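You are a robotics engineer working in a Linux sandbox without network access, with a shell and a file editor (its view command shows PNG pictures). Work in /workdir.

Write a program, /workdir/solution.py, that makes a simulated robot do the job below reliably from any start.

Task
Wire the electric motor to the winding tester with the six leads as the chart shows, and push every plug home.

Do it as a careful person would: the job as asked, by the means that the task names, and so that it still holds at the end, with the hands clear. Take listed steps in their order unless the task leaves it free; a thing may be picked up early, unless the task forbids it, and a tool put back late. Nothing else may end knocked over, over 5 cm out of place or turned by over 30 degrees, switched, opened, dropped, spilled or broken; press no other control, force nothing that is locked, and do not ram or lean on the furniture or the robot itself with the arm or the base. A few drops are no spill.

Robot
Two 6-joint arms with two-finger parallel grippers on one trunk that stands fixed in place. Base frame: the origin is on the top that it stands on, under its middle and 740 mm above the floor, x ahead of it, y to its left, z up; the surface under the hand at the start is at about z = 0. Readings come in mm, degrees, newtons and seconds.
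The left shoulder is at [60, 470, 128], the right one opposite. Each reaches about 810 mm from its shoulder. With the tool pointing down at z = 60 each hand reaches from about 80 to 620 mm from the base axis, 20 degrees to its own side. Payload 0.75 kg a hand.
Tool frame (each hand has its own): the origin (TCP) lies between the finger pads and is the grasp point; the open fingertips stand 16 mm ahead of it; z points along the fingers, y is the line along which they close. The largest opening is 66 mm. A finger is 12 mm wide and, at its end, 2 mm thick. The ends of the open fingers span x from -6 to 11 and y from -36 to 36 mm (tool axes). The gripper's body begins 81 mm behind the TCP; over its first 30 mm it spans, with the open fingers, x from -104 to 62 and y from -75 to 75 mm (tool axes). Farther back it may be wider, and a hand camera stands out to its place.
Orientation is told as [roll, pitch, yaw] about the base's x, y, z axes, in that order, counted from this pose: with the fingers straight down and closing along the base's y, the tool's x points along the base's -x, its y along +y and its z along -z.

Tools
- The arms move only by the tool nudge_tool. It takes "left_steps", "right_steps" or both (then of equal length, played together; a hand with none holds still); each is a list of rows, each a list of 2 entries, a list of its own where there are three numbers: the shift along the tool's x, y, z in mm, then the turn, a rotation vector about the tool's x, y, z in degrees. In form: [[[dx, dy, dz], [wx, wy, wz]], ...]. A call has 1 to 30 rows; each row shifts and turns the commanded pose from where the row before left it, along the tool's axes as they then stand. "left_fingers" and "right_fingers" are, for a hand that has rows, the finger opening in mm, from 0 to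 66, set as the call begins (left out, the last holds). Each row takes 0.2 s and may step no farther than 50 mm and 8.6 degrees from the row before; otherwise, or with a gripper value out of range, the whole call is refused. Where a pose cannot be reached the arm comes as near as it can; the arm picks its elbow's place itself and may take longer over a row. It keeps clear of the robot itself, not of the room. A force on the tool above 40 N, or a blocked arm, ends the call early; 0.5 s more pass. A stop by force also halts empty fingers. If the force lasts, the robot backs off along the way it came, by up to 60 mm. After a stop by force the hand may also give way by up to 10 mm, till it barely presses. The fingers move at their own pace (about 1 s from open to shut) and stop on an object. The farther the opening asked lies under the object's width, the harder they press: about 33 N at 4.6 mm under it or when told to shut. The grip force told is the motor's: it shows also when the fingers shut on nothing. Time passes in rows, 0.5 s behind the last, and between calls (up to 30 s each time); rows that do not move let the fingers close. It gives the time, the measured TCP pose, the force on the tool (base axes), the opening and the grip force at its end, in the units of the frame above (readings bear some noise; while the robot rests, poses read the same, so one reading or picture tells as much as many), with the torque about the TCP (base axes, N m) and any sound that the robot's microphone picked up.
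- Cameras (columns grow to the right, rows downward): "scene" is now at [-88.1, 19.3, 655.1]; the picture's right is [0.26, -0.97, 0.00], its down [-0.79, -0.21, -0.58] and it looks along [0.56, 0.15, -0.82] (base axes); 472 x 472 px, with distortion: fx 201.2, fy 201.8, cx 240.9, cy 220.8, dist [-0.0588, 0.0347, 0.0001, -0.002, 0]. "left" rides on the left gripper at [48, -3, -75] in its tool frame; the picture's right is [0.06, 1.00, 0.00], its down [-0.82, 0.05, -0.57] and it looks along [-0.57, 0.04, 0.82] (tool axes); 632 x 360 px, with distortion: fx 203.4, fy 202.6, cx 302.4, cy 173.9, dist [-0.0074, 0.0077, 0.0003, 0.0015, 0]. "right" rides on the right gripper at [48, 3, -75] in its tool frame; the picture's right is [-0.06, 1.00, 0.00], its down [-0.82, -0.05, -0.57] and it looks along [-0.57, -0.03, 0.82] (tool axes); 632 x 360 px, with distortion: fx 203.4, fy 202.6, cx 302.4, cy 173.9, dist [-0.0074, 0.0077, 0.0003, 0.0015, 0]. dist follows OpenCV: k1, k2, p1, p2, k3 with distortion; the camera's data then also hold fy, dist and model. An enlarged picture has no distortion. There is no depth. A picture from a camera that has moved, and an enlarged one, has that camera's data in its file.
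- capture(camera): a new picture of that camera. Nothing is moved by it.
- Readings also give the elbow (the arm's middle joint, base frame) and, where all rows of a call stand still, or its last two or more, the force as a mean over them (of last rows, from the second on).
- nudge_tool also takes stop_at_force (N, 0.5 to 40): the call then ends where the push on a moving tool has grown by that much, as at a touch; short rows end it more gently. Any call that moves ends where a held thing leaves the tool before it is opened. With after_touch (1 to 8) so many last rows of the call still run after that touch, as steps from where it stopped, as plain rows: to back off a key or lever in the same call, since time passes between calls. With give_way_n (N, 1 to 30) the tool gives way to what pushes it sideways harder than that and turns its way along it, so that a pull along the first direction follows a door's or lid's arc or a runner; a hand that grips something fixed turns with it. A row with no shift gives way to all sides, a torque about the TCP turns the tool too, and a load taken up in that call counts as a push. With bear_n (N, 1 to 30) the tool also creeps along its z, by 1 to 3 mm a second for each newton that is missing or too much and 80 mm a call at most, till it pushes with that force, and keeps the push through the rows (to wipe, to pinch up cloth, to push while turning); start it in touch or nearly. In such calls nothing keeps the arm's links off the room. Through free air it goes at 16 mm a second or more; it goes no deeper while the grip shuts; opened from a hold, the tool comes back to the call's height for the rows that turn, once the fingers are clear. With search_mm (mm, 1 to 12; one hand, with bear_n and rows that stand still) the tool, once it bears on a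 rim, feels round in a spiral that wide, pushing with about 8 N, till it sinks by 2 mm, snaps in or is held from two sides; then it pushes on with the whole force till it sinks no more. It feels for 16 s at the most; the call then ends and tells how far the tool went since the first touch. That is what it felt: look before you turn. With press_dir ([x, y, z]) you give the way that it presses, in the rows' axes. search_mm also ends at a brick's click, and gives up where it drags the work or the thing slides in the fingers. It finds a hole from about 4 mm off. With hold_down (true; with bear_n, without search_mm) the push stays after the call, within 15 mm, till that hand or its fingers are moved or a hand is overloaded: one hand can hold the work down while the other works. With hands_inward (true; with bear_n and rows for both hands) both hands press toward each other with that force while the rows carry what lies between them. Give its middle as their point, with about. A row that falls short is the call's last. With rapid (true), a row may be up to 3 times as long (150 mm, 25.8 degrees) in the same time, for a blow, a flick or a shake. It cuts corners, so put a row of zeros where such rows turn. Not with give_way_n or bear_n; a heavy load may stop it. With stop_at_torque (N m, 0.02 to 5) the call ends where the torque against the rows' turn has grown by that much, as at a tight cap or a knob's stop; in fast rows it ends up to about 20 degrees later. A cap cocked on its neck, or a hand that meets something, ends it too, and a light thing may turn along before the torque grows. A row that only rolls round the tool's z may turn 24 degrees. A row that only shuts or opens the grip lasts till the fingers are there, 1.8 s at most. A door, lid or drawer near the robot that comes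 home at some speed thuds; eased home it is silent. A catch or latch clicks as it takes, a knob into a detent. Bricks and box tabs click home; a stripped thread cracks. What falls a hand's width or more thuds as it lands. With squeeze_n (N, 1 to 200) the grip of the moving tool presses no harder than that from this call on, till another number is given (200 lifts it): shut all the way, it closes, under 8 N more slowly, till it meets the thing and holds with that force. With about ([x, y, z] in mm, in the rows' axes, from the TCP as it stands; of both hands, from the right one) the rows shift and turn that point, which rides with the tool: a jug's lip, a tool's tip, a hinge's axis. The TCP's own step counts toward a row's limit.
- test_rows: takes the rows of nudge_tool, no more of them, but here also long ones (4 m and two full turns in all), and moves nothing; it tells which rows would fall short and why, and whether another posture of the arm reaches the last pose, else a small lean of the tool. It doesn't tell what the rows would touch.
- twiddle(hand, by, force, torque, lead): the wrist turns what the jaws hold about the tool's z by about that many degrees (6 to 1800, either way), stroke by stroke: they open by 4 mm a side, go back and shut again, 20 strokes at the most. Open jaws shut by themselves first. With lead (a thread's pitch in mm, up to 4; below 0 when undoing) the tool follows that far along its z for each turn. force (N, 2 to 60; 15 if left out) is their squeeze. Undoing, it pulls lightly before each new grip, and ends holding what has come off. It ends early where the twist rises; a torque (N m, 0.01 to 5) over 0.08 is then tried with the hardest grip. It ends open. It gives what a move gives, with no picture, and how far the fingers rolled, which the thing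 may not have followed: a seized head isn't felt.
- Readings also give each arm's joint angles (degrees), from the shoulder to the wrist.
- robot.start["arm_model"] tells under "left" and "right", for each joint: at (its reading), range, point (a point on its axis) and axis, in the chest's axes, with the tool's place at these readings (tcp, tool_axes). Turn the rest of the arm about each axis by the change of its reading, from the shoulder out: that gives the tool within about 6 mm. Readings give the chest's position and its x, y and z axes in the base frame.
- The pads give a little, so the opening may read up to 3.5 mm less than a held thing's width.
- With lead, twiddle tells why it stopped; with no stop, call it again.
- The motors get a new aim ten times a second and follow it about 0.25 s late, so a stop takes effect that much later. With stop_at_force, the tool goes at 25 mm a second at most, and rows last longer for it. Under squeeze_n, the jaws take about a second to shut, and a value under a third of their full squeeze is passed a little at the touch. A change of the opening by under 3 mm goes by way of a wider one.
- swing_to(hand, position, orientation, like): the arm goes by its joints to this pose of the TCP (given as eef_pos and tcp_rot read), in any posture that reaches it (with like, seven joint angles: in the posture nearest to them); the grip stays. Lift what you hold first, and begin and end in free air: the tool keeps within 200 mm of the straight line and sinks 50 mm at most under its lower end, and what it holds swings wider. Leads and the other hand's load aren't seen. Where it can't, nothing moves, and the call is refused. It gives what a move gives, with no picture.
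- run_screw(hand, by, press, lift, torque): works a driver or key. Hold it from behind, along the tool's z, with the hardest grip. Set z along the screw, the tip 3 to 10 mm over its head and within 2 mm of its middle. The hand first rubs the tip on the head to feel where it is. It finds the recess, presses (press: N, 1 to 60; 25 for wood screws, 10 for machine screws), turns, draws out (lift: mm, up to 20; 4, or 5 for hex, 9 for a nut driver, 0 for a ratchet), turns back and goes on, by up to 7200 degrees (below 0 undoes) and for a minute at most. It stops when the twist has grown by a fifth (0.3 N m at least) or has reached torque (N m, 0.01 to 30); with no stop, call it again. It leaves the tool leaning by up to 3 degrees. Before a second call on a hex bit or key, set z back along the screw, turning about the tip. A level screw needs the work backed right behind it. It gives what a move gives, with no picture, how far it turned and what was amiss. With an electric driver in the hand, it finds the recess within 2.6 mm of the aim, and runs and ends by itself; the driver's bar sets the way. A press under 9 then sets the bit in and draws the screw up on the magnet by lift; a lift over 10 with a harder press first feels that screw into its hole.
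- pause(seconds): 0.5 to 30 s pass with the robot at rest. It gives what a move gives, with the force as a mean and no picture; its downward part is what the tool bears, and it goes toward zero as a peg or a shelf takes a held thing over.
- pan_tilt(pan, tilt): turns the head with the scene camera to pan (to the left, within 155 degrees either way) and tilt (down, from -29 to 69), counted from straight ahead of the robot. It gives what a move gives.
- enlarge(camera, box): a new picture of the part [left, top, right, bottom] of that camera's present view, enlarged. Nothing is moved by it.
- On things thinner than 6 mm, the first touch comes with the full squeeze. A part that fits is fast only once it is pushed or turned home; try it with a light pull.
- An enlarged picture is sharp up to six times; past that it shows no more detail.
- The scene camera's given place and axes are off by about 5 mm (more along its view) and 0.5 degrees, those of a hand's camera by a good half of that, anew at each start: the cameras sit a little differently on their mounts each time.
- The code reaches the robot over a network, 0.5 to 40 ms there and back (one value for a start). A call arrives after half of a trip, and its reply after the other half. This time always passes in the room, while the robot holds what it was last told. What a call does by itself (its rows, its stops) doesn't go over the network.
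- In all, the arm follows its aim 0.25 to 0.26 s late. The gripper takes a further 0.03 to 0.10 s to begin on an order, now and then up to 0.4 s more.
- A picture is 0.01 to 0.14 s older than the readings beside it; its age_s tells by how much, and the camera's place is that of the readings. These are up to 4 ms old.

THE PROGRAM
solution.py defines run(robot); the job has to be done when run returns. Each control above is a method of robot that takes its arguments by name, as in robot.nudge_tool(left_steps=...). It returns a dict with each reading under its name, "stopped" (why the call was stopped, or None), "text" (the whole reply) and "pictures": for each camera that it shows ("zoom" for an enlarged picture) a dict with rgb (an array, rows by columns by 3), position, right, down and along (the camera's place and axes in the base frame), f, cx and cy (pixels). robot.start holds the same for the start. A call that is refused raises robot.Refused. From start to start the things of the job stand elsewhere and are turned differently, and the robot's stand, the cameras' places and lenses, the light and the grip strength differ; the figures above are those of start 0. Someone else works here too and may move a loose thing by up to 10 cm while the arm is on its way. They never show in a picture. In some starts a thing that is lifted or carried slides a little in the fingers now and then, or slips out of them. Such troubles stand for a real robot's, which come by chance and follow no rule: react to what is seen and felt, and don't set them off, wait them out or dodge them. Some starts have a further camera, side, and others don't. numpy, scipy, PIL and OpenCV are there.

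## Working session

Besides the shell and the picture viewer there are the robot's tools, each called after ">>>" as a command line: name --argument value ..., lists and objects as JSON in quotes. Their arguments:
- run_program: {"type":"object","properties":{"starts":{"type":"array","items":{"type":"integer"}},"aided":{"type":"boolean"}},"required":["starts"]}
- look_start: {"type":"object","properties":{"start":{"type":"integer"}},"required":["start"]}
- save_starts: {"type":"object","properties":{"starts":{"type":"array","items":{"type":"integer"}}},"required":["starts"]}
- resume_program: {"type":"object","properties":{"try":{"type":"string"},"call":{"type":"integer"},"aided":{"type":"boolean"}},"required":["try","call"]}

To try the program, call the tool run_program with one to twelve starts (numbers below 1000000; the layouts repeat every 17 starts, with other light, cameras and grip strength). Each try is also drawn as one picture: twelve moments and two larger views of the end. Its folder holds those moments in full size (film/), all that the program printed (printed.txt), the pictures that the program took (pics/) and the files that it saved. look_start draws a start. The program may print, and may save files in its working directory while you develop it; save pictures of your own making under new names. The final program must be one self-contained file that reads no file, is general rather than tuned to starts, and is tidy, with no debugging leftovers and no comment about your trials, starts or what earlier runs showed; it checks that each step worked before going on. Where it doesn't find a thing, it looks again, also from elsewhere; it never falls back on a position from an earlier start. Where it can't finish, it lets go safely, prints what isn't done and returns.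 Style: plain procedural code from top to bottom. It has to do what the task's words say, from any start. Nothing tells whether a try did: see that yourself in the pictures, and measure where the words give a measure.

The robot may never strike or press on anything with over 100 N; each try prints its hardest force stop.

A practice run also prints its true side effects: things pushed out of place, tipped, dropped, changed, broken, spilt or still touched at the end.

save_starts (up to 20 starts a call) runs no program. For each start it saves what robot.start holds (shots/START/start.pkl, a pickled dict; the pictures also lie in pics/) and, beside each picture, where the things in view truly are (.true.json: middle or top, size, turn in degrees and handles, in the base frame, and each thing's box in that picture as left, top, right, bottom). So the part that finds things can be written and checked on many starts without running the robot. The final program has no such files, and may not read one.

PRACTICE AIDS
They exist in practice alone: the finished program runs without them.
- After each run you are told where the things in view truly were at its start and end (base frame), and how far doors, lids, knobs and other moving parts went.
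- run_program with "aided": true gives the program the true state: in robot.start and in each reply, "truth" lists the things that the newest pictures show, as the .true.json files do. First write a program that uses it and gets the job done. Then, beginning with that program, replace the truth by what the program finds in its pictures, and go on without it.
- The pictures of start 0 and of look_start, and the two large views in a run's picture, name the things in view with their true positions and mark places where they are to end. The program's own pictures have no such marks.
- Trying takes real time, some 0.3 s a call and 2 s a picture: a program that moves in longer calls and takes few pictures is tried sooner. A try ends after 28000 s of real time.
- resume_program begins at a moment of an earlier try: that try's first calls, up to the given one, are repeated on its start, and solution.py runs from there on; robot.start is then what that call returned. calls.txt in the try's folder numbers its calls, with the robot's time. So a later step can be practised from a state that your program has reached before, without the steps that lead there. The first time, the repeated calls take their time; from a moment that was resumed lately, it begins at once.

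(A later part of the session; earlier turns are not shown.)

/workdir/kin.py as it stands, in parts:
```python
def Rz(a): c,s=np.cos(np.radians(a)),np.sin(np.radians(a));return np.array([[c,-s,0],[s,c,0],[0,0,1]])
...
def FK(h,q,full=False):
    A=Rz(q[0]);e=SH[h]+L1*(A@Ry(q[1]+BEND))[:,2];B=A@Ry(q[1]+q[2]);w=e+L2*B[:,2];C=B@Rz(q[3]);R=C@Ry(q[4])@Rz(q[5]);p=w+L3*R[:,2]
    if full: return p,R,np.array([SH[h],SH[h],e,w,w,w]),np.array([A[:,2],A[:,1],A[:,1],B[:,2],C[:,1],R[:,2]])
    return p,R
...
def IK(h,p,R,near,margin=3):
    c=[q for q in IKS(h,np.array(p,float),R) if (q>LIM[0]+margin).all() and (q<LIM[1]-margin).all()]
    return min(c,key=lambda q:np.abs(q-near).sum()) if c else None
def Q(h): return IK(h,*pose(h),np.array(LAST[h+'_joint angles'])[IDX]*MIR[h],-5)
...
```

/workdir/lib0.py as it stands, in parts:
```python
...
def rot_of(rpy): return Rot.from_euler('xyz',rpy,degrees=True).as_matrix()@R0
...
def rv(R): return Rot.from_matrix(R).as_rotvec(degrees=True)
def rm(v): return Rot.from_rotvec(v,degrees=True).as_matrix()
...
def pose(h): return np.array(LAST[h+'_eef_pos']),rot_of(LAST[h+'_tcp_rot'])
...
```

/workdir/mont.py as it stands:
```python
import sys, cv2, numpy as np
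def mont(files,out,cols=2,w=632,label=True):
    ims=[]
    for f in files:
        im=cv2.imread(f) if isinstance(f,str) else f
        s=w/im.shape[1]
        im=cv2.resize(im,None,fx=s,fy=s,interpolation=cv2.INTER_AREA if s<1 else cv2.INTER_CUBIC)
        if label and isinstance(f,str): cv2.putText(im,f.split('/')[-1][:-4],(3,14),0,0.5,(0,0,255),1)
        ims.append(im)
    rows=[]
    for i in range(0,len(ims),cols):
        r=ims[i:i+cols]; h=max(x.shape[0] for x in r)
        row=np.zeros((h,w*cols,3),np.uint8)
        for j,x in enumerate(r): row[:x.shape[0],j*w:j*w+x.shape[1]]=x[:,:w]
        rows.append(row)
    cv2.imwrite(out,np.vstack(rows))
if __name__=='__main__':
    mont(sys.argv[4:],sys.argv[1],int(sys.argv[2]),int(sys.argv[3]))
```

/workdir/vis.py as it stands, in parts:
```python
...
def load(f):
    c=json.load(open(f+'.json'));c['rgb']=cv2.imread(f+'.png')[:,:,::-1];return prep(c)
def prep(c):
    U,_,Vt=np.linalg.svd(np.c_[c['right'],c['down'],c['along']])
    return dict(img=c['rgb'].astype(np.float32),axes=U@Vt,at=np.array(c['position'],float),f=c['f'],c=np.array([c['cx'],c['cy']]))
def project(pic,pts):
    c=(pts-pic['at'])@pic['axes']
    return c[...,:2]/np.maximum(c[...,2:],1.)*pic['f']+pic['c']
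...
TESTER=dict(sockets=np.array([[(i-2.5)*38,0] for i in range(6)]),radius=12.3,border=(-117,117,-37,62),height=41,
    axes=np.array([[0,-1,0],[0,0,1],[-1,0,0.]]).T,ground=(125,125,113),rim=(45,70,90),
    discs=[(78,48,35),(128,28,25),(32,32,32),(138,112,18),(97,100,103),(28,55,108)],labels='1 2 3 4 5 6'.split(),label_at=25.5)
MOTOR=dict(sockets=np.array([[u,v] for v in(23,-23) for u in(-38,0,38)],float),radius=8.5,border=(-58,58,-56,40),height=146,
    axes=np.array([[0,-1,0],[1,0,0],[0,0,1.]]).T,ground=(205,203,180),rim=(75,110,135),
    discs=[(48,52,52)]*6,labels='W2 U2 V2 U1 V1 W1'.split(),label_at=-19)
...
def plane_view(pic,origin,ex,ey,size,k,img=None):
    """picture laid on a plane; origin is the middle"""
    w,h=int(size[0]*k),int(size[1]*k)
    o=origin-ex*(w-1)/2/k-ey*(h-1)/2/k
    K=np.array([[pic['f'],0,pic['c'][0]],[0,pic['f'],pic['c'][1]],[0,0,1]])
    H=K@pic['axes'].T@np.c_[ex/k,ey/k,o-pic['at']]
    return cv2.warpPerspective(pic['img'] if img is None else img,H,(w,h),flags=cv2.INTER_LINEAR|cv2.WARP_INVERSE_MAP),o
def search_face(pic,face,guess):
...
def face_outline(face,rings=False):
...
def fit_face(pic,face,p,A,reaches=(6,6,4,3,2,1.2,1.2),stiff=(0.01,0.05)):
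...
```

>>> run_program --starts '[1,3]'

```text
start 1: the program ran to its end; ended at 99 s after 78 calls; force stops 0; side effects: none; picture: runs/008_start1/film.png
truly, at the start (base frame, mm): grey lead middle [163.0, -51.0, 2.0]; grey plug middle [202.0, 228.0, 6.0], turned 171.0 degrees; grey plug middle [123.0, -329.0, 6.0], turned 171.0 degrees; red lead middle [217.0, 44.0, 2.0]; red plug middle [250.0, 323.0, 6.0], turned 172.0 degrees; red plug middle [185.0, -235.0, 6.0], turned 172.0 degrees; brown lead middle [270.0, 28.0, 2.0]; brown plug middle [282.0, 308.0, 6.0], turned 177.0 degrees; brown plug middle [261.0, -253.0, 6.0], turned 177.0 degrees; blue lead middle [315.0, -16.0, 2.0]; blue plug middle [319.0, 265.0, 6.0], turned 178.0 degrees; blue plug middle [316.0, -298.0, 6.0], turned 179.0 degrees; black lead middle [401.0, -29.0, 2.0]; black plug middle [402.0, 252.0, 6.0], turned 179.0 degrees; black plug middle [400.0, -310.0, 6.0], turned 179.0 degrees; yellow lead middle [337.0, 61.0, 2.0]
truly, at the end (base frame, mm): grey lead middle [163.0, -51.0, 2.0]; grey plug middle [202.0, 228.0, 6.0], turned 171.0 degrees; grey plug middle [123.0, -329.0, 6.0], turned 171.0 degrees; red lead middle [217.0, 44.0, 2.0]; red plug middle [250.0, 323.0, 6.0], turned 172.0 degrees; red plug middle [185.0, -235.0, 6.0], turned 172.0 degrees; brown lead middle [270.0, 28.0, 2.0]; brown plug middle [282.0, 308.0, 6.0], turned 177.0 degrees; brown plug middle [261.0, -253.0, 6.0], turned 177.0 degrees; blue lead middle [315.0, -16.0, 2.0]; blue plug middle [319.0, 265.0, 6.0], turned 178.0 degrees; blue plug middle [316.0, -298.0, 6.0], turned 179.0 degrees; black lead middle [401.0, -29.0, 2.0]; black plug middle [402.0, 252.0,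 6.0], turned 179.0 degrees; black plug middle [400.0, -310.0, 6.0], turned 179.0 degrees; yellow lead middle [337.0, 61.0, 2.0]
[-49.61   5.49  67.55   0.03 107.46 -49.6 ] [ 0.38 -0.53 -0.47]
[ 62.22  33.77  32.64   0.18 114.36  62.09] [ 0.31  0.45 -0.92]

start 3: the program ran to its end; ended at 98 s after 78 calls; force stops 0; side effects: none; picture: runs/008_start3/film.png
truly, at the start (base frame, mm): grey lead middle [190.0, -38.0, 2.0]; grey plug middle [183.0, 243.0, 6.0], turned -180.0 degrees; grey plug middle [197.0, -319.0, 6.0], turned -180.0 degrees; red lead middle [223.0, 66.0, 2.0]; red plug middle [195.0, 346.0, 6.0], turned -175.0 degrees; red plug middle [251.0, -213.0, 6.0], turned -176.0 degrees; brown lead middle [288.0, 12.0, 2.0]; brown plug middle [289.0, 293.0, 6.0], turned 179.0 degrees; brown plug middle [289.0, -269.0, 6.0], turned 179.0 degrees; blue lead middle [328.0, 132.0, 2.0]; blue plug middle [354.0, 412.0, 6.0], turned 174.0 degrees; blue plug middle [303.0, -148.0, 6.0], turned 174.0 degrees; black lead middle [354.0, -38.0, 2.0]; black plug middle [352.0, 243.0, 6.0], turned 179.0 degrees; black plug middle [358.0, -319.0, 6.0], turned 179.0 degrees; yellow lead middle [409.0, -60.0, 2.0]
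truly, at the end (base frame, mm): grey lead middle [190.0, -38.0, 2.0]; grey plug middle [183.0, 243.0, 6.0], turned -180.0 degrees; grey plug middle [197.0, -319.0, 6.0], turned -180.0 degrees; red lead middle [223.0, 66.0, 2.0]; red plug middle [195.0, 346.0, 6.0], turned -175.0 degrees; red plug middle [251.0, -213.0, 6.0], turned -176.0 degrees; brown lead middle [288.0, 12.0, 2.0]; brown plug middle [289.0, 293.0, 6.0], turned 179.0 degrees; brown plug middle [289.0, -269.0, 6.0], turned 179.0 degrees; blue lead middle [328.0, 132.0, 2.0]; blue plug middle [354.0, 412.0, 6.0], turned 174.0 degrees; blue plug middle [303.0, -148.0, 6.0], turned 174.0 degrees; black lead middle [354.0, -38.0, 2.0]; black plug middle [352.0, 243.0, 6.0], turned 179.0 degrees; black plug middle [358.0, -319.0, 6.0], turned 179.0 degrees; yellow lead middle [409.0, -60.0, 2.0]
[-49.73   4.24  77.61   0.02  98.79 -49.72] [ 0.5  -0.43 -0.5 ]
[ 52.98  25.56  46.77   0.04 108.44  52.89] [-0.02  0.6  -0.27]
```

```bash
cd /workdir; cat > t2.py <<'EOF'
from vis import *
exec(open('kin.py').read())
import sys
out={}
for s in(1,3):
    d=pickle.load(open(f'runs/008_start{s}/log.pkl','rb'));obs=[]
    for i,e in enumerate(d['log']):
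        if e['tag']!='zoom': continue
        pic=prep(e['pic']);face,g=(MOTOR,(500,160,146)) if e['name']=='motor' else (TESTER,(455,-90,41))
        sc,p,A=search_face(pic,face,np.array(g,float));p2,A2,inl=fit_face(pic,face,p,A)
        h=e['hand'];LAST.update(e['r']);q=Q(h);qc=IK(h,*d['log'][i-1]['cmd'],q,-5)
        uv,nrm,off,good,_=pic['dbg'];k=pic['f']/((p2-pic['at'])@pic['axes'][:,2])
        res=np.array([np.median(off[a:b][good[a:b]])/k if good[a:b].sum()>3 else np.nan for a,b in zip([0,216,240,264,288],[216,240,264,288,312])])
        if s==1: print(h[0],e['name'][0],'%.2f'%sc,inl.sum(),np.round(p2,1),np.round(rv(A2@face['axes'].T),1),np.round(q).astype(int))
        if inl.sum()>200: obs.append(dict(h=h,name=e['name'],p=p2,A=A2,q=q,qc=qc,pose=pose(h),cam=(pic['at'],pic['axes']),res=res))
    out[s]=obs
    for n in('motor','tester'): print(n,len([o for o in obs if o['name']==n]),np.nanmedian([o['res'] for o in obs if o['name']==n],0))
pickle.dump(out,open('obs.pkl','wb'))
EOF
python3 t2.py
```

```text
l m 0.74 297 [509.7 169.  152.7] [-3.2  1.7  2.3] [-11  -8 110 -55  53 100]
l m 0.57 294 [504.2 156.3 144.2] [-2.6  1.1  1.2] [-45  32  34  19 104 -72]
l m 0.76 307 [504.5 165.2 150.7] [-3.2  1.9  2.2] [-24  -2  98 -26  50  37]
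l m 0.83 312 [498.7 159.  143.5] [-3.2  2.   1.6] [-44 -13  96  14  61 -37]
l m 0.82 311 [498.7 161.8 134.3] [-2.7  1.7  1.4] [-63  14  72  43  85 -55]
l m 0.62 295 [503.9 162.2 151.7] [-3.   1.8  2.2] [-26  14  78 -18  64   1]
l m 0.79 312 [499.9 162.6 139.9] [-3.2  2.1  1.8] [-53 -10 105  35  52 -65]
l m 0.79 307 [497.6 157.3 141.1] [-2.6  1.6  1.2] [-51  14  56  22  92 -26]
l m 0.51 284 [501.1 161.4 136. ] [-2.9  1.6  1.6] [-57  20  70  45  81 -66]
l m 0.81 312 [501.7 155.9 151.8] [-3.1  1.5  1.6] [-28   4  71  -9  80 -26]
l m 0.71 301 [503.2 155.1 148.9] [-2.7  1.3  1.2] [-35  25  38   2 103 -58]
l m 0.72 299 [502.8 157.2 149.2] [-2.9  1.5  1.7] [-35  20  57   1  87 -47]
l m 0.60 290 [500.6 163.9 144.4] [-3.1  1.9  2.1] [-39   7  86   9  56  -1]
l m 0.81 312 [500.8 156.1 150.7] [-2.8  1.5  1.2] [-30  17  48  -7  97 -20]
l m 0.76 306 [501.5 162.  140.8] [-3.2  1.8  2. ] [-51   3  94  35  57 -80]
l m 0.68 297 [501.3 156.9 144.7] [-2.7  1.4  1.4] [-43  23  49  14  93 -47]
r t 0.52 241 [ 459.2 -130.1   11.9] [  0.8   3.  -11.5] [ 82  -8 125 -67  58  98]
r t 0.69 294 [ 434.8 -102.8   19.6] [ 2.2  4.9 -9. ] [ 62  19  72 -29  79  81]
r t 0.71 271 [ 453.4 -117.4    4.8] [  0.7   4.3 -10.2] [ 79 -36 137 -53  50  87]
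r t 0.67 238 [ 465.8 -135.5   14.4] [  0.8   2.1 -11.9] [ 85  -7 130 -74  59 114]
r t 0.57 285 [ 443.6 -103.7   21.6] [ 2.1  4.3 -7.4] [ 66  55  22 -43 110  70]
r t 0.82 286 [ 446.2 -130.6   10.8] [  0.6   2.9 -11. ] [ 82  20  90 -56  81 119]
r t 0.37 241 [433.7 -85.3  28.4] [ 3.2  5.3 -8.1] [50  8 78 -9 74 13]
r t 0.50 237 [ 442.9 -125.    13.5] [  1.    3.4 -10.4] [ 78  36  68 -56  93 119]
r t 0.63 287 [ 441.2 -110.4   20. ] [  2.1   4.5 -10.2] [ 64  16  86 -37  67 101]
r t 0.71 242 [ 468.3 -136.7   22. ] [  1.    1.2 -12.8] [ 80   2 128 -83  57 131]
r t 0.67 301 [ 438.3 -102.3   18.5] [ 2.1  4.9 -9.6] [ 61  -2  99 -26  60  82]
r t 0.43 200 [ 473.1 -129.9   27.1] [  2.3   2.7 -12. ] [ 72   2 130 -94  48 120]
r t 0.69 300 [ 430.9 -105.6   11.5] [ 1.4  5.  -8.3] [ 71  16  68 -34  88  79]
r t 0.33 216 [ 454.  -103.7   28.3] [  3.    4.6 -10.8] [ 53   6 106 -29  35  32]
r t 0.57 292 [ 432.4 -114.2    6. ] [ 0.7  4.9 -9.2] [ 77   8  83 -40  83 109]
r t 0.26 37 [447.5 -67.5  35.4] [  2.6   3.7 -10.2] [ 52  10  93 -19  49  19]
l t 0.64 303 [438.4 -99.1  35.7] [-2.4  1.5 -4. ] [-65  20  58  15  74 -38]
l t 0.78 279 [445.1 -95.2  35.5] [-2.7  1.4 -3.5] [-67  -6 106  27  39 -58]
l t 0.64 301 [439.4 -98.1  35.4] [-2.2  1.3 -4.1] [-66  34  40  19  81 -39]
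l t 0.81 274 [444.  -90.7  27.9] [-2.2  0.8 -3.5] [-81   6  93  45  57 -71]
l t 0.74 289 [440.1 -95.9  31.4] [-2.3  1.3 -3.8] [-74  13  73  29  66 -63]
motor 16 [ 0.02  0.01 -0.02 -0.01 -0.  ]
tester 19 [ 0.04  0.06  0.11 -0.06 -0.04]
motor 16 [-0.02 -0.01 -0.04 -0.03 -0.01]
tester 18 [ 0.14  0.12  0.2  -0.02  0.02]
```

```bash
cd /workdir; cat > t3.py <<'EOF'
from vis import *
exec(open('kin.py').read())
from scipy.optimize import least_squares
out=pickle.load(open('obs.pkl','rb'))
def grav(h,q):
    p,R,P,A=FK(h,q,True);g=np.array([0,0,-9.81]);w=P[3];e=P[2]
    ms=[(0.8,(P[1]+e)/2,1),(0.8,(e+w)/2,2),(0.9,w+R@[-8,0,85],5)]
    return np.array([sum(m*A[j]@np.cross(c-P[j],g)/1000 for m,c,l in ms if l>=j) for j in range(6)])
for s,obs in out.items():
  for mode in('off','off+flex','off+flex+back','all'):
    def res(x):
        o=dict(motor=(x[0:3],Rz(x[3])@MOTOR['axes'],x[8]),tester=(x[4:7],Rz(x[7])@TESTER['axes'],x[9]));r=[]
        for ob in obs:
            h=ob['h'];y=x[10:40] if h=='left' else x[40:70];g=grav(h,ob['q'])
            dq=y[:6]+(y[12:18]*g if 'flex' in mode or mode=='all' else 0)+(y[18:24]*np.tanh(g/0.05) if 'back' in mode or mode=='all' else 0)+(y[24:30]*np.sign(ob['qc']-ob['q']-[0,-1.2,-.35,0,0,0]) if mode=='all' else 0)
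            p,R=FK(h,ob['q']+dq);p0,R0_=ob['pose']
            cp=R0_.T@(ob['cam'][0]-p0)+y[6:9];cR=rm(y[9:12])@R0_.T@ob['cam'][1]
            P,A,k=o[ob['name']]
            m=(ob['p']-ob['cam'][0])@ob['cam'][1]*(1+k/100);mA=ob['cam'][1].T@ob['A']
            r+=[p+R@(cp+cR@m)-P,rv(R@cR@mA@A.T)*3]
        pr=[x[8:10]*0.1]
        for y in(x[10:40],x[40:70]): pr+=[y[:6]*.1,y[6:9]*.3,y[9:12]*3,y[12:]*.05]
        return np.r_[np.ravel(r),np.concatenate(pr),x[2]-146]
    x0=np.zeros(70);x0[:8]=[500,160,146,0,450,-90,41,0]
    f=least_squares(res,x0);r=f.fun[:6*len(obs)].reshape(-1,6)
    print(s,mode,'rms',r.std(0),'obj',f.x[:10])
    if mode!='off':
        for y in(f.x[10:40],f.x[40:70]): print('    off',y[:6],'cam',y[6:12],'flex',y[12:18],'back',y[18:24] if mode!='off+flex' else '',y[24:30] if mode=='all' else '')
print(grav('right',np.array([60,20,80,-30,80,70.])))
EOF
python3 t3.py
```

```text
1 off rms [0.51 0.41 0.47 0.74 1.93 0.32] obj [509.29 167.67 144.77   0.09 450.93 -89.23  40.58  -5.47  -0.3   -1.68]
1 off+flex rms [0.59 0.42 0.62 0.59 1.72 0.34] obj [508.99 166.02 144.07   0.12 449.95 -90.95  39.39  -5.31  -0.16  -1.52]
    off [-0.81 -0.06 -0.85  2.38  0.11  1.54] cam [-4.11  1.97  4.52 -0.4   0.2  -0.01] flex [-0.    0.02  0.22  0.4   0.1   1.57] back  
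    off [ 2.31 -0.49 -0.01 -6.05 -1.77 -0.5 ] cam [-2.58  4.45 -3.41  0.35  0.75 -0.03] flex [ 0.    0.1   0.12  1.1   0.79 -1.26] back  
1 off+flex+back rms [0.58 0.45 0.6  0.59 1.71 0.34] obj [508.91 165.96 144.1    0.12 449.85 -90.99  39.46  -5.3   -0.17  -1.54]
    off [-0.82 -0.01 -0.16  2.38  1.46  1.52] cam [-4.11  1.97  4.53 -0.41  0.2  -0.01] flex [ 0.    0.02  0.21  0.44  0.16 -0.26] back [-0.   -0.04 -0.65 -0.02 -1.37  0.1 ] 
    off [ 2.34 -0.11 -0.01 -3.96 -1.78 -0.48] cam [-2.76  4.38 -3.3   0.39  0.73 -0.03] flex [ 0.    0.1   0.13  1.14  1.26 -0.39] back [-0.   -0.43 -0.02 -2.09 -0.11 -0.08] 
1 all rms [0.65 0.54 0.55 0.57 1.49 0.44] obj [508.78 166.79 144.42   0.08 449.69 -90.55  38.38  -5.24  -0.27  -1.34]
    off [-0.78 -0.03 -0.14  2.24  2.06  1.59] cam [-3.86  2.25  4.36 -0.39  0.19 -0.02] flex [-0.    0.03  0.19  0.27  0.31  0.08] back [-0.   -0.13 -0.54 -0.02 -2.01  0.08] [ 0.02  0.01  0.02  0.18 -0.   -0.08]
    off [ 2.42 -0.13 -0.02 -1.78 -1.81 -0.51] cam [-2.45  4.34 -3.04  0.4   0.69 -0.03] flex [ 0.    0.11  0.15  1.43  1.23 -0.84] back [ 0.   -0.53 -0.08 -4.38 -0.08 -0.23] [ 0.    0.12  0.06 -0.    0.   -0.11]
3 off rms [0.4  0.46 0.49 0.47 1.91 0.3 ] obj [ 511.1   141.29  146.31    0.89  447.58 -105.71   43.55   -1.16    0.43   -2.22]
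3 off+flex rms [0.46 0.39 0.44 0.56 1.82 0.28] obj [ 510.19  142.03  145.72    0.92  446.81 -104.44   42.55   -1.06    0.9    -1.98]
    off [-0.36 -0.84 -0.63  0.59  1.45 -2.76] cam [-7.3   0.26  3.76 -0.02  0.17 -0.  ] flex [ 0.    0.07  0.21  0.57  0.23 -0.55] back  
    off [ 1.53  0.93 -0.76 -3.16  1.65 -4.08] cam [-3.94 -0.67  3.2  -0.05  0.5   0.  ] flex [-0.   -0.   -0.07  0.41  0.55  9.48] back  
3 off+flex+back rms [0.45 0.39 0.44 0.57 1.81 0.29] obj [ 510.18  142.07  145.74    0.92  446.82 -104.42   42.57   -1.06    0.9    -1.98]
    off [-0.36 -0.17 -0.12  0.59  1.85 -2.76] cam [-7.3   0.27  3.75 -0.02  0.17 -0.  ] flex [-0.    0.07  0.21  0.57  0.26 -0.2 ] back [-0.   -0.68 -0.48  0.   -0.41 -0.02] 
    off [ 1.53  0.19 -0.15 -5.65  1.65 -4.09] cam [-3.98 -0.67  3.18 -0.05  0.49  0.  ] flex [-0.   -0.   -0.07  0.36  0.61 -0.46] back [ 0.    0.76 -0.62  2.52 -0.01  0.6 ] 
3 all rms [0.64 0.44 0.42 0.5  1.58 0.29] obj [ 511.59  143.27  146.      0.86  446.02 -104.43   41.87   -1.11    0.99   -2.04]
    off [-0.17 -0.13 -0.1   0.4   3.   -2.5 ] cam [-7.01  0.6   3.08  0.12  0.15 -0.  ] flex [0.   0.06 0.12 0.35 0.5  0.  ] back [ 0.   -0.51 -0.4  -0.   -1.55 -0.12] [ 0.02  0.01  0.02  0.27  0.01 -0.01]
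    off [ 1.49  0.19 -0.37 -6.11  1.63 -4.1 ] cam [-3.35 -0.97  2.83 -0.01  0.4   0.  ] flex [ 0.    0.02  0.18  0.1   0.5  -0.48] back [-0.    0.75 -1.48  3.2  -0.05  0.58] [0.01 0.01 0.11 0.02 0.17 0.  ]
[ 0.    7.09  3.81  0.42  0.   -0.01]
```

```bash
cd /workdir
cat > t4.py <<'EOF'
from vis import *
exec(open('kin.py').read())
from scipy.optimize import least_squares
out=pickle.load(open('obs.pkl','rb'))
# collect edge points
D=[]
for s in(1,3):
    d=pickle.load(open(f'runs/008_start{s}/log.pkl','rb'))
    for e in d['log']:
        if e['tag']!='zoom': continue
        pic=prep(e['pic']);ob=[o for o in out[s] if np.allclose(o['cam'][0],pic['at'])]
        if not ob: continue
        ob=ob[0];face=MOTOR if e['name']=='motor' else TESTER
        fit_face(pic,face,ob['p'],ob['A'],(1.5,1.2));uv,nrm,off,good,inl=pic['dbg']
        D.append((s,ob,{k:v for k,v in pic.items() if k not in('img','dbg')},(uv+nrm*off[:,None])[inl],nrm[inl],inl))
pickle.dump(D,open('edges.pkl','wb'))
def faces(g):
    T=dict(TESTER,sockets=np.array([[(i-2.5)*g[0],0] for i in range(6)]),radius=g[1],border=(-g[2],g[2],g[3],g[4]))
    Mo=dict(MOTOR,sockets=np.array([[u,v] for v in(g[6]/2,-g[6]/2) for u in(-g[5],0,g[5])]),radius=g[7],border=(-g[8],g[8],g[9],g[10]))
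    return dict(tester=face_outline(T)[0],motor=face_outline(Mo)[0])
from scipy.sparse import lil_matrix
def res(x):
    F=faces(x[:11]);r=[];pr=[]
    for i,(s,ob,pic,uv,nrm,inl) in enumerate(D):
        X=x[11:67] if s==1 else x[67:123];h=ob['h'];y=X[8:32] if h=='left' else X[32:56]
        P,A=(X[0:3],Rz(X[3])@MOTOR['axes']) if ob['name']=='motor' else (X[4:7],Rz(X[7])@TESTER['axes'])
        z=x[123+6*i:129+6*i]
        p,R=FK(h,ob['q']+y[:6]+z);p0,R0_=ob['pose']
        cp=R0_.T@(ob['cam'][0]-p0)+y[6:9];cR=rm(y[9:12])@R0_.T@ob['cam'][1]
        r.append(((project(dict(pic,at=p+R@cp,axes=R@cR),P+F[ob['name']][inl]@A.T)-uv)*nrm).sum(1)/0.5)
        pr.append(z/np.array([.05,.07,.07,.2,.2,.2]))
    for X in(x[11:67],x[67:123]):
        for y in(X[8:32],X[32:56]): pr+=[y[:6]*.1,y[6:9]*.3,y[9:12]*3,y[12:]]
    return np.r_[np.concatenate(r),np.concatenate(pr)]
x=np.zeros(123+6*len(D));x[:11]=[38,12.3,117,-37,62,38,46,8.5,58,-56,40]
x[11:19]=[509,166,145,0,450,-90,40,-5];x[67:75]=[510,142,146,1,447,-104,42,-1]
for it in range(5):
    r0=res(x);J=np.empty((len(r0),len(x)))
    for j in range(123):
        e=x.copy();e[j]+=1e-3;J[:,j]=(res(e)-r0)*1e3
    J[:,123:]=0;ofs=np.r_[0,np.cumsum([len(d[3]) for d in D])]
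    for j in range(6):
        e=x.copy();e[123+j::6]+=1e-3;dr=(res(e)-r0)*1e3
        for i in range(len(D)):
            J[ofs[i]:ofs[i+1],123+6*i+j]=dr[ofs[i]:ofs[i+1]];J[ofs[-1]+6*i+j,123+6*i+j]=dr[ofs[-1]+6*i+j]
    x-=np.linalg.solve(J.T@J+1e-6*np.eye(len(x)),J.T@r0)
print(np.std(res(x)[:ofs[-1]])*.5,'dims',x[:11])
for X in(x[11:67],x[67:123]): print(X[:8],'\n  ',X[8:20],'\n  ',X[32:44])
print(x[123:].reshape(-1,6).std(0))
EOF
python3 t4.py
```

```text
0.1327495714811626 dims [ 37.14  12.03 114.53 -35.17  59.44  38.1   46.09   8.52  58.19 -56.14  40.15]
[509.92 166.46 144.14  -0.04 448.12 -89.33  41.69  -5.31] 
   [-0.78  0.28 -0.22  2.49  0.21  1.69 -2.64  2.32  3.21 -0.27  0.07 -0.01] 
   [ 2.63  0.5  -0.03 -6.02 -1.51 -0.43  3.38  3.72 -2.95  0.41 -0.07 -0.03]
[ 511.29  143.09  148.19    0.88  447.79 -104.55   45.03   -0.9 ] 
   [-0.14 -0.2  -0.24  0.57  1.65 -2.42 -6.42 -0.08  3.55  0.04  0.2   0.  ] 
   [ 1.38  0.42 -0.77 -3.09  1.45 -4.38 -1.24  0.02  4.14  0.03  0.12  0.  ]
[0.03 0.03 0.03 0.1  0.07 0.08]
```

```bash
cd /workdir
cat > t5.py <<'EOF'
from vis import *
from mont import mont
# finger outline in the tool frame from start 1, right hand
d=pickle.load(open('runs/007_start1/log.pkl','rb'))
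Z=[e for e in d['log'] if e['tag']=='zoom' and e['hand']=='right']
def toolcam(e,dp,dr):
    pic=prep(e['pic']);p=np.array(e['r'][e['hand']+'_eef_pos']);R=rot_of(e['r'][e['hand']+'_tcp_rot'])
    return dict(pic,at=R.T@(pic['at']-p)+dp,axes=rm(dr)@R.T@pic['axes'])
ims=[]
for e in (Z[1],Z[3]):
    pic=toolcam(e,[3.38,3.72,-2.95],[.41,-.07,-.03]);w=e['r']['right_grip_width'];print(pic['at'],pic['axes'].T,w)
    for s in(-1,1):
        v,o=plane_view(pic,np.array([0,s*w/2,-15.]),np.array([0,0,1.]),np.array([-1.,0,0]),(80,50),8)
        v=v[:,:,::-1].astype(np.uint8).copy();v=cv2.convertScaleAbs(v,alpha=2)
        for z in range(-50,21,10): cv2.line(v,(int((z+55)*8),0),(int((z+55)*8),400),(0,0,255) if z==0 else (0,160,0),1)
        for x in range(-20,21,10): cv2.line(v,(0,int((25-x)*8)),(640,int((25-x)*8)),(0,0,255) if x==0 else (0,160,0),1)
        if e is Z[3]: ims.append(v)
pic=toolcam(Z[3],[3.38,3.72,-2.95],[.41,-.07,-.03]);k=632/600
def ray(pic,u,v): return pic['axes']@np.array([(u-pic['c'][0])/pic['f'],(v-pic['c'][1])/pic['f'],1])
for (a,b) in[((175,52),(337,42)),((185,117),(336,107))]:
    r1,r2=ray(pic,a[0]*k,a[1]*k),ray(pic,b[0]*k,b[1]*k)
    for z in(12,14,16): print(z,pic['at']+r1*(z-pic['at'][2])/r1[2],pic['at']+r2*(z-pic['at'][2])/r2[2])
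ims.append(cv2.convertScaleAbs(Z[3]['pic']['rgb'][:,:,::-1],alpha=1.6))
ims.append(cv2.convertScaleAbs(cv2.imread('runs/005_start1/pics/013_zoom.png'),alpha=1.6))
mont(ims,'v/a.png',2,632)
EOF
python3 t5.py
```

```text
[ 50.76   5.59 -79.05] [[-0.06  1.    0.01]
 [-0.82 -0.04 -0.58]
 [-0.57 -0.04  0.82]] 21.4
[ 50.88   5.51 -79.05] [[-0.06  1.    0.01]
 [-0.82 -0.04 -0.58]
 [-0.58 -0.04  0.82]] 21.4
12 [11.21 -9.86 12.  ] [11.41 10.92 12.  ]
14 [ 10.34 -10.2   14.  ] [10.54 11.03 14.  ]
16 [  9.47 -10.53  16.  ] [ 9.67 11.15 16.  ]
12 [ 1.73 -9.75 12.  ] [ 2.12 10.69 12.  ]
14 [  0.65 -10.09  14.  ] [ 1.04 10.8  14.  ]
16 [ -0.43 -10.42  16.  ] [-0.03 10.92 16.  ]
```

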